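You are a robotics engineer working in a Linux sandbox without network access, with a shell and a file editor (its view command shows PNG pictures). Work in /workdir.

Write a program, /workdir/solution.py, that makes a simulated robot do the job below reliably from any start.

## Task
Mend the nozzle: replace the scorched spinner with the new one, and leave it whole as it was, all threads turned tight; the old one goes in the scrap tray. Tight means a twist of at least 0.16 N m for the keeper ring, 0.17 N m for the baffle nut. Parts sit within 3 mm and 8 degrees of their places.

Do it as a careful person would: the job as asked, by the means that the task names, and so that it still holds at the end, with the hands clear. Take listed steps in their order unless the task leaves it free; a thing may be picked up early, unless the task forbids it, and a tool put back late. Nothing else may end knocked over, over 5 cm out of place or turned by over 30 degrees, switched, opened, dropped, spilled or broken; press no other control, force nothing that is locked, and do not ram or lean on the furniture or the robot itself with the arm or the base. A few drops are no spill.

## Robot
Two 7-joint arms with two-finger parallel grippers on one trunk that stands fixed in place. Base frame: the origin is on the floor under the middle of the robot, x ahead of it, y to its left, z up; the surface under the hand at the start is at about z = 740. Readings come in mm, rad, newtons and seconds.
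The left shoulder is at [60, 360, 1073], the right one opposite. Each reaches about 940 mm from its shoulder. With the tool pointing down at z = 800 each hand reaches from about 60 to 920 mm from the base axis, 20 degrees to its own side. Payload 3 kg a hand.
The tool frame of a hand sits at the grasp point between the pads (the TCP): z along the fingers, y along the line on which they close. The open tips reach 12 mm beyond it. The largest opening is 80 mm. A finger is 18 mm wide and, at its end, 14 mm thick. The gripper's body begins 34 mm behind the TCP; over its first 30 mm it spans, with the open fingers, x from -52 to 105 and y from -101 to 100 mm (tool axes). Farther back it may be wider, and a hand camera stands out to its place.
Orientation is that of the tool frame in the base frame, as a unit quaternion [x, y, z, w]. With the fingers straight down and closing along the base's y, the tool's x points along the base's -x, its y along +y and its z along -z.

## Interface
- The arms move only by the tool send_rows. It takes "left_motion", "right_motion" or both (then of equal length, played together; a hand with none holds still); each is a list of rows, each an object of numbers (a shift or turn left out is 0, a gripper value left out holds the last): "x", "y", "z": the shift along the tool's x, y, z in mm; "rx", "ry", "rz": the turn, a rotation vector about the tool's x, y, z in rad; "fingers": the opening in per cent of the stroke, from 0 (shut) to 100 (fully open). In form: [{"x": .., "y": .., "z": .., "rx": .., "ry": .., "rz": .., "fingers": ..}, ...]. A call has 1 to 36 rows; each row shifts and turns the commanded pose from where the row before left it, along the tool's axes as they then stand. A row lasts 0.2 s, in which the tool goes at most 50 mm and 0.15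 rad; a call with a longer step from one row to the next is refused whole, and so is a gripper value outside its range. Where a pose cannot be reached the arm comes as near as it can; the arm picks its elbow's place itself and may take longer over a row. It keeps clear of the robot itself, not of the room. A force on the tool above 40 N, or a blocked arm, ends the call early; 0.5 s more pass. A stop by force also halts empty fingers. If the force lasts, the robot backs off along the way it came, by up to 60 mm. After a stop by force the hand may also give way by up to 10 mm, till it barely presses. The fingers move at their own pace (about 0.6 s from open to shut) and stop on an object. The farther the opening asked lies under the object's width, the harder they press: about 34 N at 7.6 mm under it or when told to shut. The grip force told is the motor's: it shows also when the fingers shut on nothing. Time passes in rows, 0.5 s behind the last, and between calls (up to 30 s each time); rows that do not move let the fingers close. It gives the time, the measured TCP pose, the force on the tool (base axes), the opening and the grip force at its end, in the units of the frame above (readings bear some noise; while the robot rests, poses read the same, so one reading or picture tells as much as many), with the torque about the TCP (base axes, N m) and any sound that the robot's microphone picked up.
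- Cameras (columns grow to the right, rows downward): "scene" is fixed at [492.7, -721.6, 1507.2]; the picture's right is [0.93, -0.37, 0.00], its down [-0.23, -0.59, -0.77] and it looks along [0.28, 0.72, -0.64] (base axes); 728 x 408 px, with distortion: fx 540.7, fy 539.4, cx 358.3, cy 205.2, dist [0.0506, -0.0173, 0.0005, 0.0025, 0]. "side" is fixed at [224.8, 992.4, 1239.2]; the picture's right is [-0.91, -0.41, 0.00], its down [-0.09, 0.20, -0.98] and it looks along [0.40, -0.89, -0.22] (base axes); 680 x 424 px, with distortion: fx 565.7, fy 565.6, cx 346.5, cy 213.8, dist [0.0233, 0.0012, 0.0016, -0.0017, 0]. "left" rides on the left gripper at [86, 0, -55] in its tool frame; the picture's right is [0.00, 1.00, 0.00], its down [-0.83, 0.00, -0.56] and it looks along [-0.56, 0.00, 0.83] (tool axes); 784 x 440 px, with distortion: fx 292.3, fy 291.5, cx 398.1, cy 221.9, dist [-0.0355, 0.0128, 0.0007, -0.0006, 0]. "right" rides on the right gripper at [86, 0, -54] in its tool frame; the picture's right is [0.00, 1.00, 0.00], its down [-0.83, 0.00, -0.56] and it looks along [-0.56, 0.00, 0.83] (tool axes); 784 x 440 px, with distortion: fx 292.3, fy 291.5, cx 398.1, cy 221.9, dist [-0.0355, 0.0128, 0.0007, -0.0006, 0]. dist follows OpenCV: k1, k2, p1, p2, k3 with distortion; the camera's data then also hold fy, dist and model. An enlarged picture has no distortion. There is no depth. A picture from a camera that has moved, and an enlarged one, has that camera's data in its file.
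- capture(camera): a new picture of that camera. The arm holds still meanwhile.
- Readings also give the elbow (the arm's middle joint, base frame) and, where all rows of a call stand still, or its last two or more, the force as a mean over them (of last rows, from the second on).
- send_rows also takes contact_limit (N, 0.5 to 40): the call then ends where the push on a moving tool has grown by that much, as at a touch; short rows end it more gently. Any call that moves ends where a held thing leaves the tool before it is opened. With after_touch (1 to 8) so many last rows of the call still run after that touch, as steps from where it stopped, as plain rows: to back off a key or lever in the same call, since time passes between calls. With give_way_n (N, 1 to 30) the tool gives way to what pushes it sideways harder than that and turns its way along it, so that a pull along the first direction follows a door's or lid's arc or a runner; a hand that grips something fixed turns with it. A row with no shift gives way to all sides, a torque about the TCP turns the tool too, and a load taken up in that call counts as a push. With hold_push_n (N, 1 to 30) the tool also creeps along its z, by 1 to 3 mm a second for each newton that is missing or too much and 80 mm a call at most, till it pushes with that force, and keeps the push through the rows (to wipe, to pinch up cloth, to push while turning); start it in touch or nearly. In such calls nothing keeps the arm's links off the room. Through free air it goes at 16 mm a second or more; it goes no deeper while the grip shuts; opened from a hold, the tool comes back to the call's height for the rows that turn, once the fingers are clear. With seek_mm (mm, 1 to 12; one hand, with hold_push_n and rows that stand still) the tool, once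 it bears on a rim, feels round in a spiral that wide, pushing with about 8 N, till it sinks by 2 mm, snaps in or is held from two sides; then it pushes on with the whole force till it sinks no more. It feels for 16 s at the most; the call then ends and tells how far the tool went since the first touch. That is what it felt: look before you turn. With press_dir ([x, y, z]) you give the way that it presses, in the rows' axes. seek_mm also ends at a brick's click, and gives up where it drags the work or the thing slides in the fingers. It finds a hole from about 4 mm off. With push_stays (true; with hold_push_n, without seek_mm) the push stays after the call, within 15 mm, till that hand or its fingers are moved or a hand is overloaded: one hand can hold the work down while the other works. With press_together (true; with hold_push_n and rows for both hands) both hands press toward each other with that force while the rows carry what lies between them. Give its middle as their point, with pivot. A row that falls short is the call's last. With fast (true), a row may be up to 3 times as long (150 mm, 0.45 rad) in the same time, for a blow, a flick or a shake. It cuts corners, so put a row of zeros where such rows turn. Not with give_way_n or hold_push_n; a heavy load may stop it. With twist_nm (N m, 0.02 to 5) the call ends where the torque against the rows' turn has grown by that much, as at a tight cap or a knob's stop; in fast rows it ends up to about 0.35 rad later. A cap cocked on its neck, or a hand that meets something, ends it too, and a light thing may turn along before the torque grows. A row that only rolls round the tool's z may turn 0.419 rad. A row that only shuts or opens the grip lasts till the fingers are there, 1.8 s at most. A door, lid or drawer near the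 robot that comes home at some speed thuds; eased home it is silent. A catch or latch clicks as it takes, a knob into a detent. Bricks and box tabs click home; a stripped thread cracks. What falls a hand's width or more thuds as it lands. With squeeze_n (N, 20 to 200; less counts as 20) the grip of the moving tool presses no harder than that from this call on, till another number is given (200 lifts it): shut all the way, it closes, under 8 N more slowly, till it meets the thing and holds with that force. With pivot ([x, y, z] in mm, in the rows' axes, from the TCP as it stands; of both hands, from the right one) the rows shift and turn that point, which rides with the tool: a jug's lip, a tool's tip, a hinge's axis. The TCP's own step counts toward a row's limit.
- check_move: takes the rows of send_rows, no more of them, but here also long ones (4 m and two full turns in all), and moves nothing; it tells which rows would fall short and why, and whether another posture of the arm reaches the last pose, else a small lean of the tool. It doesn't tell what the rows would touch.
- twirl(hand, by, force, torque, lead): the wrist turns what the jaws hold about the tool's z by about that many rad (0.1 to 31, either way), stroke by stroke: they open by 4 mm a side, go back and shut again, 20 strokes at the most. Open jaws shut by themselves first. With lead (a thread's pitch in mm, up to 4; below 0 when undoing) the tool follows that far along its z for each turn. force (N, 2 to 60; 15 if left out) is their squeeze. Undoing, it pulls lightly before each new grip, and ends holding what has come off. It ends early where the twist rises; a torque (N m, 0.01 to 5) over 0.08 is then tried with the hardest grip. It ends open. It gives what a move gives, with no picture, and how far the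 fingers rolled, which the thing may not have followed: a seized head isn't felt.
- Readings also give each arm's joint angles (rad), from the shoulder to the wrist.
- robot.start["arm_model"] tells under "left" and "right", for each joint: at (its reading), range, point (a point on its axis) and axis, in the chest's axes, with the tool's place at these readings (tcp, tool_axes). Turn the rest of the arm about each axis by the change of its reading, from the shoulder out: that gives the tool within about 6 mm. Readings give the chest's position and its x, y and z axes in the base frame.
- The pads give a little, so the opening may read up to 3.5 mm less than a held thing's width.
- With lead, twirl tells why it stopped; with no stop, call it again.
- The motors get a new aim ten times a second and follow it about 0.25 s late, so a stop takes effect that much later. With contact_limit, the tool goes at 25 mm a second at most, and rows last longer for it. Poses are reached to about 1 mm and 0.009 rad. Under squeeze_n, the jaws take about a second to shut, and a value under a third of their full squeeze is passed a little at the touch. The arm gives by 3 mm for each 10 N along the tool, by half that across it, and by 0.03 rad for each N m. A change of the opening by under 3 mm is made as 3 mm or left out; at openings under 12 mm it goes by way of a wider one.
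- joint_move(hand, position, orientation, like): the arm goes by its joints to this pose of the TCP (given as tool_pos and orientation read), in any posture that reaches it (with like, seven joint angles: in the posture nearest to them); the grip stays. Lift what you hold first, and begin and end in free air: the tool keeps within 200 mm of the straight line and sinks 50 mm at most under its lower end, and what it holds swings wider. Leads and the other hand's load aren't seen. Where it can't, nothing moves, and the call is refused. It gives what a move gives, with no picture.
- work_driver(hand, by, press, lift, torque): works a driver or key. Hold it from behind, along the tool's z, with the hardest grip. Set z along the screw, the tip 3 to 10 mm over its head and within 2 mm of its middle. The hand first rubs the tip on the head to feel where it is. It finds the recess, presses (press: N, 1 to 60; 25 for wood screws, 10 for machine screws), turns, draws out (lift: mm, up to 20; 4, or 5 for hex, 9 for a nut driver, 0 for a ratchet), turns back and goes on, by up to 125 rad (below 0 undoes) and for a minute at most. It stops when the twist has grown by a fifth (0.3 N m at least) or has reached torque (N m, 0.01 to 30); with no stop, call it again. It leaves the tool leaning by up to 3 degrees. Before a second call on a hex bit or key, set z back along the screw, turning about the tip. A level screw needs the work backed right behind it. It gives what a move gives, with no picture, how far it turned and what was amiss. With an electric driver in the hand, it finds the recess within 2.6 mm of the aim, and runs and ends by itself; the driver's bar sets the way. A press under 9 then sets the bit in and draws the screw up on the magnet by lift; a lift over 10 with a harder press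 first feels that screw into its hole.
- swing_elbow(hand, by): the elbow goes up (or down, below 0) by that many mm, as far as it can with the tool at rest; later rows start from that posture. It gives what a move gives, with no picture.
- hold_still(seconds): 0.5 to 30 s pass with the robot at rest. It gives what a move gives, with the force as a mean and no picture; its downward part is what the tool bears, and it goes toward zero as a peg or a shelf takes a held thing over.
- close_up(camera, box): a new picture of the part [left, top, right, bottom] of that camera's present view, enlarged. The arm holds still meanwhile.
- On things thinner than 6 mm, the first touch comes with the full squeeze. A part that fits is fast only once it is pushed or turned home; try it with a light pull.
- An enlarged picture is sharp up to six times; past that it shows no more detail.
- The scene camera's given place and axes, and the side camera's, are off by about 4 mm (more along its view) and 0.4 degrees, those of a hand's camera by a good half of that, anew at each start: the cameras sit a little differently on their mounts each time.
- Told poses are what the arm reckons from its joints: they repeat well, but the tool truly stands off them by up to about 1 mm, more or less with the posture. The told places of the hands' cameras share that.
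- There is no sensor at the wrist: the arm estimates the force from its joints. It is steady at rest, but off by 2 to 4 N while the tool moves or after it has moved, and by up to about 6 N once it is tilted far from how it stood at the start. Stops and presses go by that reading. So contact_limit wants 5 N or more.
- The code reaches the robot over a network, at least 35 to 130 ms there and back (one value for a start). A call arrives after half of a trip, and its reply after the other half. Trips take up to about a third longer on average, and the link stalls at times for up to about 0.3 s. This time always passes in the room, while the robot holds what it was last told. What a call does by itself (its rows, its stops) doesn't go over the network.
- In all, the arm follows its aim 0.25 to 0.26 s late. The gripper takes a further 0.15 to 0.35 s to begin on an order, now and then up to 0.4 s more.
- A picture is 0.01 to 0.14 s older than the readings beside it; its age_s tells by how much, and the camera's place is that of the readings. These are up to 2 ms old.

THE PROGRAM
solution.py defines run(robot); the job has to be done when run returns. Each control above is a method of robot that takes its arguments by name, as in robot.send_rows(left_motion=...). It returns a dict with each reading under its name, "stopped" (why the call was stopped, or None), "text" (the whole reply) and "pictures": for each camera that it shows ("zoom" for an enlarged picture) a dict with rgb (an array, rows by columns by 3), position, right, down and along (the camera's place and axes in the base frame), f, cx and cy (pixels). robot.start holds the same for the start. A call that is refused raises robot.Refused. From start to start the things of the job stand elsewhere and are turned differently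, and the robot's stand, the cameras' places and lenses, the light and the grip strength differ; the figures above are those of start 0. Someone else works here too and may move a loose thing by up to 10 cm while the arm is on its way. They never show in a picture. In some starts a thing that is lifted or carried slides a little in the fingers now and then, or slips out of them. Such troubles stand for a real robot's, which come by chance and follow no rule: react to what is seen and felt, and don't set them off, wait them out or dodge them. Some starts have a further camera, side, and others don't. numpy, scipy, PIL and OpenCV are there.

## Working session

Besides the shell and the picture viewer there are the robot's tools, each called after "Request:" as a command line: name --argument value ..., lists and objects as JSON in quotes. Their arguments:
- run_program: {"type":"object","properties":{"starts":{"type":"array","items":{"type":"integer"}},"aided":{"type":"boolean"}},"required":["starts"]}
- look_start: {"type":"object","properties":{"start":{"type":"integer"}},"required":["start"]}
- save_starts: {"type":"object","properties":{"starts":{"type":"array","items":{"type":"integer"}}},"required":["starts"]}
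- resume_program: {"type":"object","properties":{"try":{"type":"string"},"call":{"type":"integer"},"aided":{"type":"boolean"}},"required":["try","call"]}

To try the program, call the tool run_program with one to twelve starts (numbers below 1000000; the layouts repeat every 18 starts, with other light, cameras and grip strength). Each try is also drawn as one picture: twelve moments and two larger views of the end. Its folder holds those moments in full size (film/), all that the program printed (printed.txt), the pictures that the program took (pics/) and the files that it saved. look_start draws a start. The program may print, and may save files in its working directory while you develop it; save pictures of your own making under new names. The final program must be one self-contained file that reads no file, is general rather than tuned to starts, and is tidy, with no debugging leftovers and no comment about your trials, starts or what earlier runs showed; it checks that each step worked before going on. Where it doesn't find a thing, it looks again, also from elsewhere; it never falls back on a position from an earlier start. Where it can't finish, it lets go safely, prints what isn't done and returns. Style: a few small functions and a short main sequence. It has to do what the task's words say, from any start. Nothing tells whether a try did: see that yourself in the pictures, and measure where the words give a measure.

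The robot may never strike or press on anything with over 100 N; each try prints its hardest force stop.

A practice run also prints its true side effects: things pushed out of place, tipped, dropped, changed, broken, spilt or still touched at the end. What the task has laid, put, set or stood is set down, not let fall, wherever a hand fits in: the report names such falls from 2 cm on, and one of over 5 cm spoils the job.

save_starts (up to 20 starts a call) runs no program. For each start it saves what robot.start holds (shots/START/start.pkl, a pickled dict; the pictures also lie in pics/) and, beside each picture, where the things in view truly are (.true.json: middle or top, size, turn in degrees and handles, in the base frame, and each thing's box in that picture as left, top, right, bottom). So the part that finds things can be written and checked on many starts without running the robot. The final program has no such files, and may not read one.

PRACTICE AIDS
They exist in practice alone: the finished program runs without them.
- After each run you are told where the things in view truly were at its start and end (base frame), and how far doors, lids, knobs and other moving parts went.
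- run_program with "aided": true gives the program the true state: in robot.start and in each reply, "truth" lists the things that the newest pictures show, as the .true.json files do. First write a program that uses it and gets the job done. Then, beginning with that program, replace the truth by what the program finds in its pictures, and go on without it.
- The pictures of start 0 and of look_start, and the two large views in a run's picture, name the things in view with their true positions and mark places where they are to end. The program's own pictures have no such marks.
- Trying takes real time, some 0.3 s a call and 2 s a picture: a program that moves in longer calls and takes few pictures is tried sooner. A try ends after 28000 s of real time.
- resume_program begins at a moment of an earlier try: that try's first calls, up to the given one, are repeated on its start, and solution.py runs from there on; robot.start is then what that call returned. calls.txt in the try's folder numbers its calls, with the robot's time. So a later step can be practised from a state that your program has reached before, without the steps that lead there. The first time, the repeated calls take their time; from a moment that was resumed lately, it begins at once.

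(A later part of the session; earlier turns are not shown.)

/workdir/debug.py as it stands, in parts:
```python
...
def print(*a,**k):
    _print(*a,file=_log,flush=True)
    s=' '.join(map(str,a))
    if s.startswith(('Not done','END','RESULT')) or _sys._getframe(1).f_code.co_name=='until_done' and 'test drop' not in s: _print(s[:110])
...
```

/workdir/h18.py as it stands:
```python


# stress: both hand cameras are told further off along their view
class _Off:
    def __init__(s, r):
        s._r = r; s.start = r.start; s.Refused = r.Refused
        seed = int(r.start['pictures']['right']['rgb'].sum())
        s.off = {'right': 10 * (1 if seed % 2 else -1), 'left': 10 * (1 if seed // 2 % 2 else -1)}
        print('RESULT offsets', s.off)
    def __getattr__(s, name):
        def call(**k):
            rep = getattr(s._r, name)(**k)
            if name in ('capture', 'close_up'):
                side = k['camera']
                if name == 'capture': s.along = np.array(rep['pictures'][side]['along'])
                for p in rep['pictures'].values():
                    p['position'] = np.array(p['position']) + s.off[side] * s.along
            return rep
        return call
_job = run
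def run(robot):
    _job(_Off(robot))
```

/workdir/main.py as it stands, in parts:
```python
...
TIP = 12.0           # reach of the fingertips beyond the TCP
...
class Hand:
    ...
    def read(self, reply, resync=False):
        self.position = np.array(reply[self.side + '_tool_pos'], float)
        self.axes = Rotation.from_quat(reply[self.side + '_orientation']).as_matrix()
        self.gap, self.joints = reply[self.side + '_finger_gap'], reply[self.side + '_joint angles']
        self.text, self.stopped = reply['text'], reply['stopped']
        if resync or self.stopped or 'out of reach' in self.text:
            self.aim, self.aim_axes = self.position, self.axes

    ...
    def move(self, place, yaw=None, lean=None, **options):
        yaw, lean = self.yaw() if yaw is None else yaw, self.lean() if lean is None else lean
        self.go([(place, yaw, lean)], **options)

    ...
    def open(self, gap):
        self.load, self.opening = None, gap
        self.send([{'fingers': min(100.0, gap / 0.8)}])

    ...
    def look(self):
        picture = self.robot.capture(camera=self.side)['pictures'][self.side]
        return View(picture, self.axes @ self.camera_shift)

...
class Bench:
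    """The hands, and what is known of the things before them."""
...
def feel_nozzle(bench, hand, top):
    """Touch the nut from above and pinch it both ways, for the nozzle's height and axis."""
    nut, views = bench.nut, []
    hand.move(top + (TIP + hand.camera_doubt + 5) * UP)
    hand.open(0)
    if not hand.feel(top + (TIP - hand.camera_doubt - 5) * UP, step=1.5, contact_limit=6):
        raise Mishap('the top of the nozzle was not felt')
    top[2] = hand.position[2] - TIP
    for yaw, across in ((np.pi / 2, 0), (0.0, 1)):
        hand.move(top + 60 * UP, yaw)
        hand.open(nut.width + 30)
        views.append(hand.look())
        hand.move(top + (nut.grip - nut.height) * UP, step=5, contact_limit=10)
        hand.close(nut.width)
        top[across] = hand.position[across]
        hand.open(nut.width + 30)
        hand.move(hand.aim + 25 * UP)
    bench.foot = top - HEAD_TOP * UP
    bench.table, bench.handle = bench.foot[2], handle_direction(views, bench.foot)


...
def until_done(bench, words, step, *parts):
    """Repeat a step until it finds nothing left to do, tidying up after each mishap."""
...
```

Request:
run_program --starts '[622,630,631,632,633,634,635,636,637,639,640,641]' --aided true

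```text
start 622: the program ran to its end; ended at 1517 s after 877 calls; force stops 4, the hardest at 52 N; side effects: fn keeper on the floor; picture: runs/068_start622/film.png
truly, at the start (base frame, mm): spinner middle [548.0, -133.0, 748.0], turned -115.0 degrees; baffle disc middle [660.0, -140.0, 909.0], turned -20.0 degrees; keeper ring middle [660.0, -140.0, 897.0], turned -20.0 degrees; baffle nut middle [660.0, -140.0, 919.0], turned -20.0 degrees; rubber bumper middle [660.0, -140.0, 883.0], turned -20.0 degrees; scrap top [707.0, 92.0, 744.0], turned -107.0 degrees; scrap tray middle [707.0, 92.0, 755.0], turned -107.0 degrees
truly, at the end (base frame, mm): spinner middle [540.0, -124.0, 748.0], turned -135.0 degrees; baffle disc middle [659.0, -331.0, 744.0], turned -28.0 degrees; keeper ring middle [1127.0, 897.0, 19.0], turned -151.0 degrees; baffle nut middle [526.0, -6.0, 746.0], turned -161.0 degrees; rubber bumper middle [520.0, -269.0, 767.0], turned -11.0 degrees; scorched spinner middle [660.0, -140.0, 888.0], turned -20.0 degrees; scrap top [707.0, 92.0, 744.0], turned -107.0 degrees
RESULT offsets {'right': -10, 'left': -10}
find the nozzle: the fingers closed to 31.6 mm, not on the part
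find the nozzle: the fingers closed to 27.2 mm, not on the part
find the nozzle: the fingers closed to 27.2 mm, not on the part
take off the keeper ring: it slipped out of the fingers
take off the keeper ring: it is nowhere to be seen
take off the keeper ring: it is nowhere to be seen
take off the keeper ring: it is nowhere to be seen
take off the keeper ring: it is nowhere to be seen
take off the keeper ring: it is nowhere to be seen
take off the keeper ring: it is nowhere to be seen
take off the keeper ring: it is nowhere to be seen
take off the keeper ring: it is nowhere to be seen
Not done: take off the keeper ring
Not done: scrap the scorched spinner
Not done: put on the new spinner
Not done: put on the keeper ring
Not done: put on the baffle disc
Not done: put on the baffle nut
Not done: put on the rubber bumper
END sim 1517 s, real 1112 s, cpu 405

start 630: the program ran to its end; ended at 1285 s after 523 calls; force stops 7, the hardest at 52 N; side effects: none; picture: runs/068_start630/film.png
truly, at the start (base frame, mm): spinner middle [686.0, -49.0, 748.0], turned -42.0 degrees; baffle disc middle [760.0, -190.0, 909.0], turned -20.0 degrees; keeper ring middle [760.0, -190.0, 897.0], turned -20.0 degrees; baffle nut middle [760.0, -190.0, 919.0], turned -20.0 degrees; rubber bumper middle [760.0, -190.0, 883.0], turned -20.0 degrees; scrap top [828.0, -35.0, 744.0], turned 116.0 degrees
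truly, at the end (base frame, mm): spinner middle [760.0, -190.0, 888.0], turned -43.0 degrees; baffle disc middle [760.0, -190.0, 909.0], turned -20.0 degrees; keeper ring middle [760.0, -190.0, 897.0], turned 166.0 degrees; baffle nut middle [760.0, -190.0, 919.0], turned 143.0 degrees; rubber bumper middle [760.0, -190.0, 883.0], turned -14.0 degrees; scorched spinner middle [833.0, -29.0, 752.0], turned 3.0 degrees; scrap top [829.0, -34.0, 744.0], turned 116.0 degrees
RESULT offsets {'right': -10, 'left': 10}
find the nozzle: the fingers closed to 31.5 mm, not on the part
find the nozzle: the fingers closed to 28.1 mm, not on the part
find the nozzle: the fingers closed to 29.9 mm, not on the part
find the nozzle: the fingers closed to 28.3 mm, not on the part
find the nozzle: the fingers closed to 28.1 mm, not on the part
find the nozzle: the fingers closed to 27.8 mm, not on the part
END sim 1285 s, real 631 s, cpu 53

start 631: the program ran to its end; ended at 1099 s after 350 calls; force stops 0; side effects: none; picture: runs/068_start631/film.png
truly, at the start (base frame, mm): spinner middle [618.0, -155.0, 748.0], turned 56.0 degrees; baffle disc middle [660.0, -40.0, 909.0], turned -20.0 degrees; keeper ring middle [660.0, -40.0, 897.0], turned -20.0 degrees; baffle nut middle [660.0, -40.0, 919.0], turned -20.0 degrees; rubber bumper middle [660.0, -40.0, 883.0], turned -20.0 degrees; scrap top [549.0, 99.0, 744.0], turned -51.0 degrees; scrap tray middle [549.0, 99.0, 755.0], turned -51.0 degrees
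truly, at the end (base frame, mm): spinner middle [661.0, -41.0, 888.0], turned 133.0 degrees; baffle disc middle [660.0, -39.0, 909.0], turned -29.0 degrees; keeper ring middle [660.0, -40.0, 897.0], turned -14.0 degrees; baffle nut middle [660.0, -40.0, 919.0], turned 144.0 degrees; rubber bumper middle [660.0, -40.0, 883.0], turned -5.0 degrees; scorched spinner middle [552.0, 103.0, 752.0], turned -9.0 degrees; scrap top [549.0, 99.0, 744.0], turned -51.0 degrees
RESULT offsets {'right': 10, 'left': 10}
take off the rubber bumper: it slipped out of the fingers
END sim 1099 s, real 543 s, cpu 44

start 632: the program ran to its end; ended at 1180 s after 365 calls; force stops 0; side effects: none; picture: runs/068_start632/film.png
truly, at the start (base frame, mm): spinner middle [653.0, -28.0, 748.0], turned -59.0 degrees; baffle disc middle [660.0, -140.0, 909.0], turned -20.0 degrees; keeper ring middle [660.0, -140.0, 897.0], turned -20.0 degrees; baffle nut middle [660.0, -140.0, 919.0], turned -20.0 degrees; rubber bumper middle [660.0, -140.0, 883.0], turned -20.0 degrees; scrap top [788.0, 102.0, 744.0], turned -65.0 degrees; scrap tray middle [788.0, 102.0, 755.0], turned -65.0 degrees
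truly, at the end (base frame, mm): spinner middle [660.0, -141.0, 888.0], turned 167.0 degrees; baffle disc middle [660.0, -140.0, 909.0], turned -13.0 degrees; keeper ring middle [660.0, -140.0, 897.0], turned 151.0 degrees; baffle nut middle [660.0, -140.0, 919.0], turned 142.0 degrees; rubber bumper middle [660.0, -140.0, 883.0], turned -22.0 degrees; scorched spinner middle [796.0, 92.0, 752.0], turned 67.0 degrees; scrap top [788.0, 102.0, 744.0], turned -65.0 degrees
RESULT offsets {'right': 10, 'left': -10}
END sim 1180 s, real 565 s, cpu 31

start 633: the program ran to its end; ended at 1043 s after 337 calls; force stops 0; side effects: none; picture: runs/068_start633/film.png
truly, at the start (base frame, mm): spinner middle [651.0, 12.0, 748.0], turned 10.0 degrees; baffle disc middle [760.0, -140.0, 909.0], turned -20.0 degrees; keeper ring middle [760.0, -140.0, 897.0], turned -20.0 degrees; baffle nut middle [760.0, -140.0, 919.0], turned -20.0 degrees; rubber bumper middle [760.0, -140.0, 883.0], turned -20.0 degrees; scrap top [802.0, 82.0, 744.0], turned 155.0 degrees
truly, at the end (base frame, mm): spinner middle [760.0, -140.0, 888.0], turned -25.0 degrees; baffle disc middle [759.0, -140.0, 909.0], turned -21.0 degrees; keeper ring middle [760.0, -140.0, 897.0], turned 161.0 degrees; baffle nut middle [760.0, -140.0, 919.0], turned 146.0 degrees; rubber bumper middle [760.0, -140.0, 883.0], turned -18.0 degrees; scorched spinner middle [797.0, 80.0, 752.0], turned 84.0 degrees; scrap top [802.0, 82.0, 744.0], turned 155.0 degrees
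RESULT offsets {'right': -10, 'left': 10}
END sim 1043 s, real 498 s, cpu 24

start 634: the program ran to its end; ended at 1097 s after 334 calls; force stops 0; side effects: none; picture: runs/068_start634/film.png
truly, at the start (base frame, mm): spinner middle [712.0, -22.0, 748.0], turned -113.0 degrees; baffle disc middle [660.0, -140.0, 909.0], turned -20.0 degrees; keeper ring middle [660.0, -140.0, 897.0], turned -20.0 degrees; baffle nut middle [660.0, -140.0, 919.0], turned -20.0 degrees; rubber bumper middle [660.0, -140.0, 883.0], turned -20.0 degrees; scrap top [721.0, 114.0, 744.0], turned -103.0 degrees; scrap tray middle [721.0, 114.0, 755.0], turned -103.0 degrees
truly, at the end (base frame, mm): spinner middle [660.0, -140.0, 888.0], turned 147.0 degrees; baffle disc middle [659.0, -140.0, 909.0], turned -20.0 degrees; keeper ring middle [660.0, -140.0, 897.0], turned 168.0 degrees; baffle nut middle [660.0, -140.0, 919.0], turned 143.0 degrees; rubber bumper middle [660.0, -140.0, 883.0], turned -19.0 degrees; scorched spinner middle [722.0, 115.0, 752.0], turned 18.0 degrees; scrap top [721.0, 114.0, 744.0], turned -103.0 degrees
RESULT offsets {'right': -10, 'left': -10}
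END sim 1097 s, real 546 s, cpu 31

start 635: the program ran to its end; ended at 1079 s after 337 calls; force stops 0; side effects: none; picture: runs/068_start635/film.png
truly, at the start (base frame, mm): spinner middle [743.0, -39.0, 748.0], turned -11.0 degrees; baffle disc middle [710.0, -140.0, 909.0], turned -20.0 degrees; keeper ring middle [710.0, -140.0, 897.0], turned -20.0 degrees; baffle nut middle [710.0, -140.0, 919.0], turned -20.0 degrees; rubber bumper middle [710.0, -140.0, 883.0], turned -20.0 degrees; scrap top [575.0, 9.0, 744.0], turned 135.0 degrees
truly, at the end (base frame, mm): spinner middle [709.0, -140.0, 888.0], turned 75.0 degrees; baffle disc middle [710.0, -140.0, 909.0], turned -20.0 degrees; keeper ring middle [710.0, -140.0, 897.0], turned -7.0 degrees; baffle nut middle [710.0, -140.0, 919.0], turned 142.0 degrees; rubber bumper middle [710.0, -140.0, 883.0], turned -35.0 degrees; scorched spinner middle [576.0, 11.0, 752.0], turned 57.0 degrees; scrap top [575.0, 9.0, 744.0], turned 135.0 degrees
RESULT offsets {'right': 10, 'left': -10}
END sim 1078 s, real 519 s, cpu 31

start 636: the program ran to its end; ended at 1089 s after 320 calls; force stops 0; side effects: none; picture: runs/068_start636/film.png
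truly, at the start (base frame, mm): spinner middle [547.0, 13.0, 748.0], turned 163.0 degrees; baffle disc middle [760.0, -90.0, 909.0], turned -20.0 degrees; keeper ring middle [760.0, -90.0, 897.0], turned -20.0 degrees; baffle nut middle [760.0, -90.0, 919.0], turned -20.0 degrees; rubber bumper middle [760.0, -90.0, 883.0], turned -20.0 degrees; scrap top [746.0, 65.0, 744.0], turned -100.0 degrees
truly, at the end (base frame, mm): spinner middle [760.0, -91.0, 888.0], turned 129.0 degrees; baffle disc middle [760.0, -90.0, 909.0], turned -20.0 degrees; keeper ring middle [760.0, -90.0, 897.0], turned -150.0 degrees; baffle nut middle [760.0, -90.0, 919.0], turned 142.0 degrees; rubber bumper middle [760.0, -90.0, 883.0], turned -24.0 degrees; scorched spinner middle [751.0, 74.0, 752.0], turned -35.0 degrees; scrap top [747.0, 65.0, 744.0], turned -100.0 degrees
RESULT offsets {'right': -10, 'left': 10}
END sim 1089 s, real 514 s, cpu 23

start 637: the program ran to its end; ended at 1098 s after 349 calls; force stops 0; side effects: none; picture: runs/068_start637/film.png
truly, at the start (base frame, mm): spinner middle [694.0, -162.0, 748.0], turned 35.0 degrees; baffle disc middle [760.0, -90.0, 909.0], turned -20.0 degrees; keeper ring middle [760.0, -90.0, 897.0], turned -20.0 degrees; baffle nut middle [760.0, -90.0, 919.0], turned -20.0 degrees; rubber bumper middle [760.0, -90.0, 883.0], turned -20.0 degrees; scrap top [596.0, 117.0, 744.0], turned 18.0 degrees; scrap tray middle [596.0, 117.0, 755.0], turned 18.0 degrees
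truly, at the end (base frame, mm): spinner middle [760.0, -89.0, 888.0], turned 38.0 degrees; baffle disc middle [760.0, -89.0, 909.0], turned -15.0 degrees; keeper ring middle [760.0, -90.0, 897.0], turned 161.0 degrees; baffle nut middle [760.0, -90.0, 919.0], turned 116.0 degrees; rubber bumper middle [760.0, -90.0, 883.0], turned -29.0 degrees; scorched spinner middle [599.0, 120.0, 752.0], turned 57.0 degrees; scrap top [596.0, 117.0, 744.0], turned 18.0 degrees
RESULT offsets {'right': 10, 'left': 10}
END sim 1098 s, real 540 s, cpu 34

start 639: the program ran to its end; ended at 1112 s after 362 calls; force stops 0; side effects: none; picture: runs/068_start639/film.png
truly, at the start (base frame, mm): spinner middle [567.0, -103.0, 748.0], turned 20.0 degrees; baffle disc middle [660.0, -190.0, 909.0], turned -20.0 degrees; keeper ring middle [660.0, -190.0, 897.0], turned -20.0 degrees; baffle nut middle [660.0, -190.0, 919.0], turned -20.0 degrees; rubber bumper middle [660.0, -190.0, 883.0], turned -20.0 degrees; scrap top [814.0, 48.0, 744.0], turned -63.0 degrees
truly, at the end (base frame, mm): spinner middle [660.0, -189.0, 888.0], turned 10.0 degrees; baffle disc middle [660.0, -190.0, 909.0], turned -16.0 degrees; keeper ring middle [660.0, -190.0, 897.0], turned 160.0 degrees; baffle nut middle [660.0, -190.0, 919.0], turned 135.0 degrees; rubber bumper middle [660.0, -190.0, 883.0], turned -17.0 degrees; scorched spinner middle [822.0, 45.0, 752.0], turned 76.0 degrees; scrap top [815.0, 48.0, 744.0], turned -63.0 degrees
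RESULT offsets {'right': -10, 'left': -10}
put on the baffle disc: it slipped out of the fingers
END sim 1112 s, real 553 s, cpu 48

start 640: the program ran to its end; ended at 1008 s after 316 calls; force stops 0; side effects: none; picture: runs/068_start640/film.png
truly, at the start (base frame, mm): spinner middle [548.0, -133.0, 748.0], turned -115.0 degrees; baffle disc middle [660.0, -140.0, 909.0], turned -20.0 degrees; keeper ring middle [660.0, -140.0, 897.0], turned -20.0 degrees; baffle nut middle [660.0, -140.0, 919.0], turned -20.0 degrees; rubber bumper middle [660.0, -140.0, 883.0], turned -20.0 degrees; scrap top [707.0, 92.0, 744.0], turned -107.0 degrees
truly, at the end (base frame, mm): spinner middle [660.0, -139.0, 888.0], turned -133.0 degrees; baffle disc middle [659.0, -140.0, 909.0], turned -20.0 degrees; keeper ring middle [660.0, -140.0, 897.0], turned 160.0 degrees; baffle nut middle [660.0, -140.0, 919.0], turned 143.0 degrees; rubber bumper middle [660.0, -140.0, 883.0], turned -23.0 degrees; scorched spinner middle [709.0, 96.0, 752.0], turned -11.0 degrees; scrap top [707.0, 92.0, 744.0], turned -107.0 degrees
RESULT offsets {'right': 10, 'left': -10}
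END sim 1008 s, real 495 s, cpu 33

start 641: the program ran to its end; ended at 1099 s after 365 calls; force stops 0; side effects: none; picture: runs/068_start641/film.png
truly, at the start (base frame, mm): spinner middle [774.0, -218.0, 748.0], turned -48.0 degrees; baffle disc middle [760.0, -90.0, 909.0], turned -20.0 degrees; keeper ring middle [760.0, -90.0, 897.0], turned -20.0 degrees; baffle nut middle [760.0, -90.0, 919.0], turned -20.0 degrees; rubber bumper middle [760.0, -90.0, 883.0], turned -20.0 degrees; scrap top [752.0, 150.0, 744.0], turned -57.0 degrees; scrap tray middle [752.0, 150.0, 755.0], turned -57.0 degrees
truly, at the end (base frame, mm): spinner middle [760.0, -89.0, 888.0], turned -133.0 degrees; baffle disc middle [760.0, -89.0, 909.0], turned -20.0 degrees; keeper ring middle [760.0, -90.0, 897.0], turned 161.0 degrees; baffle nut middle [760.0, -90.0, 919.0], turned 141.0 degrees; rubber bumper middle [760.0, -90.0, 883.0], turned -26.0 degrees; scorched spinner middle [762.0, 148.0, 752.0], turned 49.0 degrees; scrap top [752.0, 150.0, 744.0], turned -57.0 degrees
RESULT offsets {'right': -10, 'left': -10}
END sim 1098 s, real 524 s, cpu 30
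```

```bash
cd /workdir; sed -n '1,/NOZZLE/p' runs/068_start630/log.txt | cut -c1-230 | head -30; grep NOZZLE runs/068_*/log.txt | cut -c1-140; grep -B22 -A6 "slipped" runs/068_start622/log.txt | cut -c1-260
```

```text
RESULT offsets {'right': -10, 'left': 10}
find_nozzle #0
 search rubber bumper #0
    #1 3s send_ left_=10 [400.4, 469.5, 1089.6] yaw -0.00 lean 0.00 F [1.9, -0.3, 0.4] gap 80.0 
    #2 5s send_ right=6 [559.7, -128.9, 1079.8] yaw 0.00 lean 0.15 F [3.3, -0.2, -0.7] gap 80.0 
  FIT1 search rubber bumper [ 750.45 -190.15  868.95] score 0.74 d_guess [-13.55   3.85  12.95] err [-9.55 -0.15 12.95] tilt 0 yaw -20.0
  FIT2 search rubber bumper [ 681.4  -156.4   846.75] score 0.28 d_guess [ 7.4  -0.4  -9.25] err [-78.6   33.6   -9.25] tilt 0 yaw -20.0
  FIT3 search rubber bumper [ 822.65 -206.4   861.6 ] score 0.26 d_guess [-5.35  1.6   5.6 ] err [ 62.65 -16.4    5.6 ] tilt 0 yaw -20.0
    #7 9s send_ right=6 [520.3, 89.7, 1080.7] yaw -0.00 lean 0.15 F [2.2, -0.9, 0.6] gap 80.0 
    #9 12s send_ right=12 [600.1, -380.5, 1078.3] yaw 0.00 lean 0.16 F [2.0, 0.8, -0.9] gap 80.0 
  FIT4 search rubber bumper [ 864.1  -330.25  852.8 ] score 0.24 d_guess [ 4.1  -2.25 -3.2 ] err [ 104.1  -140.25   -3.2 ] tilt 0 yaw -20.0
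    #12 16s send_ right=7 [700.2, -149.5, 1079.6] yaw -0.00 lean 0.15 F [2.6, -1.7, -0.4] gap 80.0 
  FIT5 search rubber bumper [ 750.45 -190.85  869.85] score 0.84 d_guess [-7.55  3.15 13.85] err [-9.55 -0.85 13.85] tilt 0 yaw -20.0
  FIT6 search rubber bumper [ 895.3  -269.05  853.3 ] score 0.29 d_guess [ 9.3  -1.05 -2.7 ] err [135.3  -79.05  -2.7 ] tilt 0 yaw -20.0
    #16 18s send_ right=3 [750.5, -190.9, 998.9] yaw -0.00 lean 0.00 F [2.7, 0.0, -2.5] gap 80.0 
    #19 19s send_ right=2 [750.4, -190.8, 961.1] yaw 0.00 lean -0.00 F [2.0, -1.1, -1.1] gap 80.0 
  FIT7 see_nozzle rubber bumper [ 748.9 -191.1  867.4] score 0.73 d_guess [-1.55 -0.25 -2.45] err [-11.1  -1.1  11.4] tilt 0 yaw -20.0
    #22 20s send_ right=1 [749.0, -191.2, 968.4] yaw 0.00 lean -0.00 F [2.6, -0.8, -1.5] gap 80.0 
    #23 22s send_ right=1 [748.9, -191.1, 968.5] yaw 0.00 lean -0.00 F [2.5, -0.8, -1.4] gap 0.0 
    #24 27s send_ right=27 conta=6 [749.5, -191.4, 936.9] yaw 0.00 lean -0.00 F [2.0, -0.1, -1.2] gap 0.0 >> stopped in row 24 (right hand): touch
    #25 30s send_ right=12 [748.8, -191.0, 984.7] yaw 1.57 lean 0.01 F [1.2, -1.1, -0.6] gap 0.0 
    #26 32s send_ right=1 [748.8, -191.1, 984.5] yaw 1.57 lean 0.00 F [1.3, -1.1, -0.6] gap 54.7 
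    #28 35s send_ right=12 conta=10 [748.8, -190.8, 927.8] yaw 1.57 lean 0.00 F [2.0, -0.3, 0.3] gap 54.7 
    #29 36s send_ right=1 squee=200 [757.7, -191.1, 929.0] yaw 1.57 lean 0.00 F [0.1, 1.0, -0.5] gap 31.5 >> stops so far: 1, the hardest at 52 N / stopped in row 1 (right hand): the force on the tool passed its limit at 52 N (the
find the nozzle: the fingers closed to 31.5 mm, not on the part
 recover #29
 empty_hands #29
    #30 37s send_ right=1 [758.0, -191.2, 929.4] yaw 1.57 lean 0.00 F [0.6, 1.1, -1.0] gap 55.4 >> stops so far: 1, the hardest at 52 N
    #31 38s send_ right=3 [757.6, -191.4, 952.8] yaw 1.57 lean -0.00 F [2.1, 0.1, -1.0] gap 55.4 >> stops so far: 1, the hardest at 52 N
    #32 41s send_ right=12 [399.8, -469.1, 1091.5] yaw -0.00 lean 0.00 F [3.0, -0.3, -0.1] gap 55.4 >> stops so far: 1, the hardest at 52 N
runs/068_start622/log.txt: NOZZLE [ 659.6 -139.1  740.3] handle 238.0 shift [-12.75   0.5   15.85] tray (array([713.85,  94.67, 744.  ]), np
runs/068_start630/log.txt: NOZZLE [ 759.7 -190.3  739.9] handle 238.0 shift [-10.25   0.7   10.8 ] tray (array([825.8, -31.6, 744. ]), np.fl
runs/068_start631/log.txt: NOZZLE [660.5 -39.8 741. ] handle 248.0 shift [ 3.85 -0.5  -7.75] tray (array([551.08,  99.48, 744.  ]), np.float
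runs/068_start632/log.txt: NOZZLE [ 660.1 -140.2  740.4] handle 248.0 shift [ 4.75 -2.2  -4.6 ] tray (array([789.45, 101.55, 744.  ]), np.fl
runs/068_start633/log.txt: NOZZLE [ 759.9 -139.9  740.1] handle 248.0 shift [-4.6  -0.25  8.8 ] tray (array([809.44,  88.06, 744.  ]), np.fl
runs/068_start634/log.txt: NOZZLE [ 659.8 -139.4  740.3] handle 248.0 shift [-3.75 -2.    6.65] tray (array([723.47, 121.97, 744.  ]), np.fl
runs/068_start635/log.txt: NOZZLE [ 710.2 -140.1  740. ] handle 250.00000000000003 shift [ 6.5  0.3 -9.3] tray (array([578.,   8., 744.]), n
runs/068_start636/log.txt: NOZZLE [760.3 -90.2 740.9] handle 248.0 shift [-7.45  0.65 10.6 ] tray (array([751.84,  71.92, 744.  ]), np.float
runs/068_start637/log.txt: NOZZLE [760.3 -89.5 740.8] handle 250.00000000000003 shift [ 3.45  0.8  -7.1 ] tray (array([598.8, 112.6, 744. ])
runs/068_start639/log.txt: NOZZLE [ 659.7 -190.4  739.4] handle 248.0 shift [-5.65  0.05  6.55] tray (array([814.,  51., 744.]), np.float64(
runs/068_start640/log.txt: NOZZLE [ 660.9 -139.   741.1] handle 250.00000000000003 shift [ 5.95 -1.8  -8.25] tray (array([712.43,  90.77, 74
runs/068_start641/log.txt: NOZZLE [760.1 -89.9 740.9] handle 250.00000000000003 shift [-6.5   0.5  12.65] tray (array([754.57, 163.01, 744. 
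  plan (array([ 658.1 , -330.61,  754.3 ]), np.float64(-0.15000000000000102), 0.0)
    #265 506s send_ right=2 [657.5, -330.6, 809.1] yaw -0.15 lean 0.00 F [-0.7, -1.0, -0.5] gap 46.4 >> stops so far: 4, the hardest at 52 N
  FIT70 inspect baffle disc [ 658.85 -330.86  740.3 ] score 0.91 d_guess [ 0.75 -0.25  0.  ] err [-0.15  0.14  0.3 ] tilt 0 yaw -28.0
take_off keeper ring #267
    #268 508s send_ right=8 [658.0, -330.2, 952.4] yaw -0.15 lean 0.00 F [-1.1, -0.4, -0.3] gap 46.4 >> stops so far: 4, the hardest at 52 N
    #269 510s send_ right=5 [659.6, -139.6, 959.2] yaw -0.00 lean -0.00 F [-0.6, -1.1, -0.4] gap 46.4 >> stops so far: 4, the hardest at 52 N
  FIT71 inspect keeper ring [ 659.5  -138.95  889.7 ] score 0.78 d_guess [-0.1   0.15 -7.9 ] err [-0.5   1.05  0.2 ] tilt 0 yaw -20.0
 grasp keeper ring #271
    #272 511s send_ right=1 [660.4, -139.1, 959.3] yaw -0.00 lean -0.00 F [-0.7, -0.7, -1.1] gap 52.8 >> stops so far: 4, the hardest at 52 N
    #273 512s send_ right=1 [660.5, -139.4, 965.5] yaw -0.00 lean -0.00 F [-0.9, -1.5, -1.8] gap 52.8 >> stops so far: 4, the hardest at 52 N
    #274 515s send_ right=14 conta=8 [659.9, -139.1, 911.6] yaw -0.00 lean -0.00 F [-0.5, 0.3, -0.4] gap 52.8 >> stops so far: 4, the hardest at 52 N
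    #275 517s send_ right=1 squee=200 [659.7, -139.2, 911.4] yaw 0.01 lean 0.00 F [-0.6, -0.1, -0.9] gap 37.2 >> stops so far: 4, the hardest at 52 N
 lift keeper ring #275
    #276 579s twirl force=30 by=-25.36283004441069 lead=-1.5 [659.6, -139.5, 914.2] yaw -2.08 lean 0.01 F [-1.0, 0.5, 0.2] gap 57.2 >> stops so far: 4, the hardest at 52 N / fingers rolled: -13.631 / strokes: 6
    #277 580s send_ right=1 [659.6, -139.5, 914.2] yaw -2.08 lean 0.01 F [-1.0, 0.4, 0.3] gap 50.0 >> stops so far: 4, the hardest at 52 N
    #278 581s send_ right=1 conta=10 [659.7, -139.4, 914.3] yaw -2.08 lean 0.00 F [-1.4, 0.3, 0.2] gap 50.0 >> stops so far: 4, the hardest at 52 N
    #279 614s twirl force=30 by=-11.731830044410689 lead=-1.5 [659.5, -139.3, 921.1] yaw -2.09 lean 0.01 F [-0.3, 0.3, -1.0] gap 36.8 >> stops so far: 4, the hardest at 52 N / fingers rolled: -6.283 / strokes: 3 / stopped: it has come off its thread and is sti
    #280 616s send_ right=11 conta=30 [659.3, -139.6, 973.7] yaw -2.09 lean 0.01 F [-0.2, -0.7, -1.8] gap 36.8 >> stops so far: 4, the hardest at 52 N
 park #280
 choose keeper ring #280
  plan (array([456.08, -69.94, 762.  ]), np.float64(0.5999999999999985), 0.0)
    #282 619s send_ right=26 [593.0, -117.8, 973.5] yaw 3.02 lean 0.00 F [-1.7, 0.1, -0.3] gap 0.0 >> heard: thud / stops so far: 4, the hardest at 52 N / stopped in row 9 (right hand): the held thing left the tool; the commanded pose is now the measured one
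take off the keeper ring: it slipped out of the fingers
 recover #282
 empty_hands #282
    #283 624s send_ right=22 [400.2, -469.8, 1090.5] yaw -0.00 lean 0.00 F [-1.6, -0.9, -0.1] gap 0.0 >> heard: thud, thud / stops so far: 4, the hardest at 52 N
    #284 626s joint like=[0.014, -0.129, -0.016, 2.128, -0.002, 1.143, -0.002] posit=[400.2, -469.8, 1090.5] orien=[0.0009999970000135001, 0.9999970000135, 0.0019999940000270003, -0.0009999970000135001] [400.1, -469.6, 1090.6] yaw -0.00 lean 0.00 F [-1.5, -0.6
    #285 627s joint like=[0.278, 0.194, 0.084, 1.613, -0.016, 1.337, 0.363] posit=[399.2, 469.6, 1090.4] orien=[-0.000999997500009375, 0.9999975000093749, 0.0, 0.00199999500001875] [399.1, 469.3, 1090.5] yaw 0.00 lean -0.00 F [0.8, -0.5, 0.3] gap 80.0 >> stops
take_off keeper ring #285
```

View /workdir/runs/068_start622/film.png

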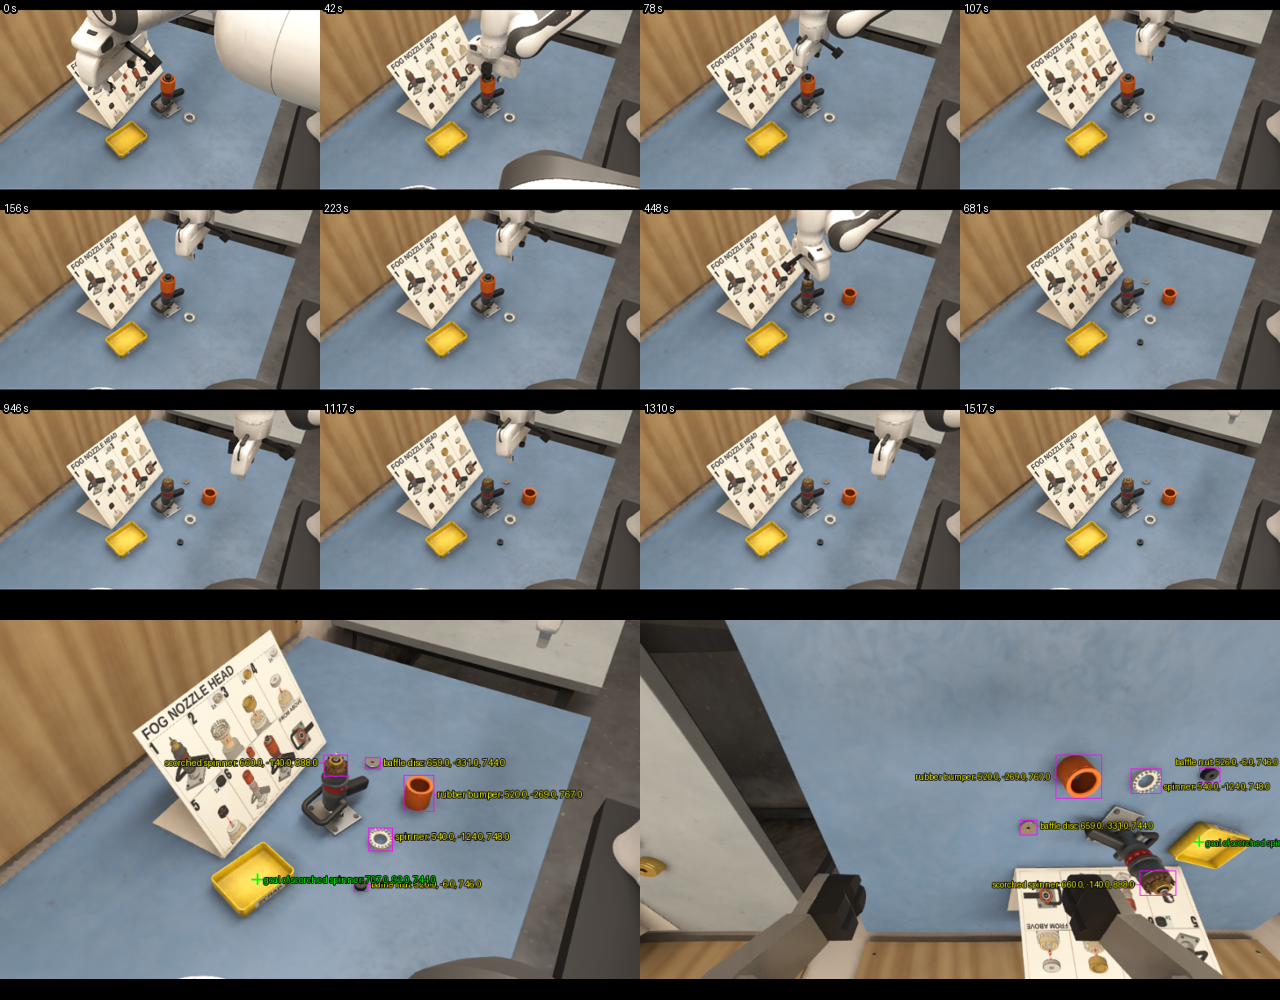

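```bash
cd /workdir && python - <<'EOF'
s=open('main.py').read()
def sub(a,b):
    global s
    assert s.count(a)==1,a
    s=s.replace(a,b)
sub("""    nut, views = bench.nut, []
    hand.move(top + (TIP""","""    nut, views = bench.nut, []
    sight = np.asarray(hand.look().camera['along'])    # the camera's place is off mostly this way
    hand.move(top + (TIP""")
sub("    top[2] = hand.position[2] - TIP\n","    top = top + sight * (hand.position[2] - TIP - top[2]) / sight[2]\n")
open('main.py','w').write(s)
EOF
sed -n 755,798p main.py
cat > h19.py <<'EOF'


def run(robot):
    bench = Bench(robot)
    a = until_done(bench, 'nozzle', find_nozzle)
    b = a and until_done(bench, 'stock', take_stock, bench.new)
    print('RESULT', a, b, bench.foot, bench.right.camera_shift, bench.new.at, bench.tray and bench.tray[0])
    until_done(bench, 'withdraw', withdraw)
EOF
cat main.py h19.py h18.py debug.py > solution.py
```

```text
def see_nozzle(bench, hand):
    """Where the hand's camera takes the bumper to sit."""
    bumper = bench.bumper
    guess = search(bench, bumper, bench.table + bumper.seat)[1]
    if guess is None:
        raise Mishap('the nozzle is nowhere to be seen')
    views, top = [], HEAD_TOP - bumper.seat
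    for over in (60, 22):
        travel(bench, hand, guess + (top + over) * UP, 0.0)
        views.append(hand.close_up(hand.look(), bumper, guess, 10))
    bore = bench.nut.top[0][0], top, ALL
    score, place = fit(views, replace(bumper, top=(*bumper.top, bore)), guess, (9, 9, 6))
    if score < SEEN - 0.1:
        raise Mishap('the head of the nozzle is not clear to see')
    return place


def feel_nozzle(bench, hand, top):
    """Touch the nut from above and pinch it both ways, for the nozzle's height and axis."""
    nut, views = bench.nut, []
    sight = np.asarray(hand.look().camera['along'])    # the camera's place is off mostly this way
    hand.move(top + (TIP + hand.camera_doubt + 5) * UP)
    hand.open(0)
    if not hand.feel(top + (TIP - hand.camera_doubt - 5) * UP, step=1.5, contact_limit=6):
        raise Mishap('the top of the nozzle was not felt')
    top = top + sight * (hand.position[2] - TIP - top[2]) / sight[2]
    for yaw, across in ((np.pi / 2, 0), (0.0, 1)):
        hand.move(top + 60 * UP, yaw)
        hand.open(nut.width + 30)
        views.append(hand.look())
        hand.move(top + (nut.grip - nut.height) * UP, step=5, contact_limit=10)
        hand.close(nut.width)
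        top[across] = hand.position[across]
        hand.open(nut.width + 30)
        hand.move(hand.aim + 25 * UP)
    bench.foot = top - HEAD_TOP * UP
    bench.table, bench.handle = bench.foot[2], handle_direction(views, bench.foot)


# ---------------------------------------------------------------- handling

def grasp(bench, hand, part):
    """Close the fingers on a part that has just been found."""
```

Request:
run_program --starts '[622,630,506,508,520,641]' --aided true

```text
start 622: the program ran to its end; ended at 55 s after 45 calls; force stops 0; side effects: none; picture: runs/069_start622/film.png
truly, at the start (base frame, mm): spinner middle [548.0, -133.0, 748.0], turned -115.0 degrees; baffle disc middle [660.0, -140.0, 909.0], turned -20.0 degrees; keeper ring middle [660.0, -140.0, 897.0], turned -20.0 degrees; baffle nut middle [660.0, -140.0, 919.0], turned -20.0 degrees; rubber bumper middle [660.0, -140.0, 883.0], turned -20.0 degrees; scrap top [707.0, 92.0, 744.0], turned -107.0 degrees; scrap tray middle [707.0, 92.0, 755.0], turned -107.0 degrees
truly, at the end (base frame, mm): spinner middle [548.0, -133.0, 748.0], turned -115.0 degrees; baffle disc middle [660.0, -140.0, 909.0], turned -20.0 degrees; keeper ring middle [660.0, -140.0, 897.0], turned -20.0 degrees; baffle nut middle [660.0, -140.0, 919.0], turned -20.0 degrees; rubber bumper middle [660.0, -140.0, 883.0], turned -20.0 degrees; scrap top [707.0, 92.0, 744.0], turned -107.0 degrees
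RESULT offsets {'right': 10, 'left': -10}
RESULT True True [ 659.8 -139.2  740.4] [-2.    0.45 -0.9 ] [ 548.25 -131.75  740.4 ] [709.94  94.88 744.4 ]
END sim 55 s, real 28 s, cpu 4

start 630: the program ran to its end; ended at 66 s after 55 calls; force stops 0; side effects: none; picture: runs/069_start630/film.png
truly, at the start (base frame, mm): spinner middle [686.0, -49.0, 748.0], turned -42.0 degrees; baffle disc middle [760.0, -190.0, 909.0], turned -20.0 degrees; keeper ring middle [760.0, -190.0, 897.0], turned -20.0 degrees; baffle nut middle [760.0, -190.0, 919.0], turned -20.0 degrees; rubber bumper middle [760.0, -190.0, 883.0], turned -20.0 degrees; scrap top [828.0, -35.0, 744.0], turned 116.0 degrees
truly, at the end (base frame, mm): spinner middle [686.0, -49.0, 748.0], turned -42.0 degrees; baffle disc middle [760.0, -190.0, 909.0], turned -20.0 degrees; keeper ring middle [760.0, -190.0, 897.0], turned -20.0 degrees; baffle nut middle [760.0, -190.0, 919.0], turned -20.0 degrees; rubber bumper middle [760.0, -190.0, 883.0], turned -20.0 degrees; scrap top [828.0, -35.0, 744.0], turned 116.0 degrees
RESULT offsets {'right': -10, 'left': 10}
RESULT True True [ 759.9 -190.1  739.7] [-11.1    0.75  11.95] [685.  -50.  739.7] [829.2 -36.4 743.7]
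END sim 66 s, real 39 s, cpu 7

start 506: the program ran to its end; ended at 57 s after 45 calls; force stops 0; side effects: none; picture: runs/069_start506/film.png
truly, at the start (base frame, mm): spinner middle [653.0, -28.0, 748.0], turned -59.0 degrees; baffle disc middle [660.0, -140.0, 909.0], turned -20.0 degrees; keeper ring middle [660.0, -140.0, 897.0], turned -20.0 degrees; baffle nut middle [660.0, -140.0, 919.0], turned -20.0 degrees; rubber bumper middle [660.0, -140.0, 883.0], turned -20.0 degrees; scrap top [788.0, 102.0, 744.0], turned -65.0 degrees; scrap tray middle [788.0, 102.0, 755.0], turned -65.0 degrees
truly, at the end (base frame, mm): spinner middle [653.0, -28.0, 748.0], turned -59.0 degrees; baffle disc middle [660.0, -140.0, 909.0], turned -20.0 degrees; baffle nut middle [660.0, -140.0, 919.0], turned -20.0 degrees; rubber bumper middle [660.0, -140.0, 883.0], turned -20.0 degrees; scrap top [788.0, 102.0, 744.0], turned -65.0 degrees
RESULT offsets {'right': 10, 'left': -10}
RESULT True True [ 660.1 -140.8  739.6] [ 12.75  -0.5  -11.55] [655.   -29.75 739.6 ] [791.37 102.86 743.6 ]
END sim 57 s, real 31 s, cpu 4

start 508: the program ran to its end; ended at 57 s after 45 calls; force stops 0; side effects: none; picture: runs/069_start508/film.png
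truly, at the start (base frame, mm): spinner middle [712.0, -22.0, 748.0], turned -113.0 degrees; baffle disc middle [660.0, -140.0, 909.0], turned -20.0 degrees; keeper ring middle [660.0, -140.0, 897.0], turned -20.0 degrees; baffle nut middle [660.0, -140.0, 919.0], turned -20.0 degrees; rubber bumper middle [660.0, -140.0, 883.0], turned -20.0 degrees; scrap top [721.0, 114.0, 744.0], turned -103.0 degrees
truly, at the end (base frame, mm): spinner middle [712.0, -22.0, 748.0], turned -113.0 degrees; baffle disc middle [660.0, -140.0, 909.0], turned -20.0 degrees; keeper ring middle [660.0, -140.0, 897.0], turned -20.0 degrees; baffle nut middle [660.0, -140.0, 919.0], turned -20.0 degrees; rubber bumper middle [660.0, -140.0, 883.0], turned -20.0 degrees; scrap top [721.0, 114.0, 744.0], turned -103.0 degrees
RESULT offsets {'right': -10, 'left': 10}
RESULT True True [ 660.4 -139.7  740.7] [-1.   -0.15  0.65] [712.55 -23.25 740.7 ] [723.49 113.59 744.7 ]
END sim 57 s, real 30 s, cpu 4

start 520: the program ran to its end; ended at 75 s after 59 calls; force stops 0; side effects: none; picture: runs/069_start520/film.png
truly, at the start (base frame, mm): spinner middle [629.0, -176.0, 748.0], turned -114.0 degrees; baffle disc middle [710.0, -90.0, 909.0], turned -20.0 degrees; keeper ring middle [710.0, -90.0, 897.0], turned -20.0 degrees; baffle nut middle [710.0, -90.0, 919.0], turned -20.0 degrees; rubber bumper middle [710.0, -90.0, 883.0], turned -20.0 degrees; scrap top [719.0, 81.0, 744.0], turned 103.0 degrees
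truly, at the end (base frame, mm): spinner middle [629.0, -176.0, 748.0], turned -114.0 degrees; baffle disc middle [710.0, -90.0, 909.0], turned -20.0 degrees; keeper ring middle [710.0, -90.0, 897.0], turned -20.0 degrees; baffle nut middle [710.0, -90.0, 919.0], turned -20.0 degrees; rubber bumper middle [710.0, -90.0, 883.0], turned -20.0 degrees; scrap top [719.0, 81.0, 744.0], turned 103.0 degrees
RESULT offsets {'right': 10, 'left': 10}
RESULT True True [709.5 -89.4 739.3] [ 2.45  3.9  -6.25] [ 629.55 -178.    739.3 ] [720.68  80.93 743.3 ]
END sim 75 s, real 44 s, cpu 9

start 641: the program ran to its end; ended at 73 s after 57 calls; force stops 0; side effects: none; picture: runs/069_start641/film.png
truly, at the start (base frame, mm): spinner middle [774.0, -218.0, 748.0], turned -48.0 degrees; baffle disc middle [760.0, -90.0, 909.0], turned -20.0 degrees; keeper ring middle [760.0, -90.0, 897.0], turned -20.0 degrees; baffle nut middle [760.0, -90.0, 919.0], turned -20.0 degrees; rubber bumper middle [760.0, -90.0, 883.0], turned -20.0 degrees; scrap top [752.0, 150.0, 744.0], turned -57.0 degrees; scrap tray middle [752.0, 150.0, 755.0], turned -57.0 degrees
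truly, at the end (base frame, mm): spinner middle [774.0, -218.0, 748.0], turned -48.0 degrees; baffle disc middle [760.0, -90.0, 909.0], turned -20.0 degrees; baffle nut middle [760.0, -90.0, 919.0], turned -20.0 degrees; rubber bumper middle [760.0, -90.0, 883.0], turned -20.0 degrees; scrap top [752.0, 150.0, 744.0], turned -57.0 degrees
RESULT offsets {'right': -10, 'left': -10}
RESULT True True [760.5 -90.2 740.7] [-7.15  0.2  13.05] [ 776.15 -220.15  740.7 ] [755.24 151.06 744.7 ]
END sim 73 s, real 41 s, cpu 8
```

```bash
cd /workdir && cp main.py solution.py && cp main.py final_070.py && python -m pyflakes solution.py 2>&1 | head; awk 'length>110' solution.py | wc -l
```

```text
python3.13: No module named pyflakes
0
```

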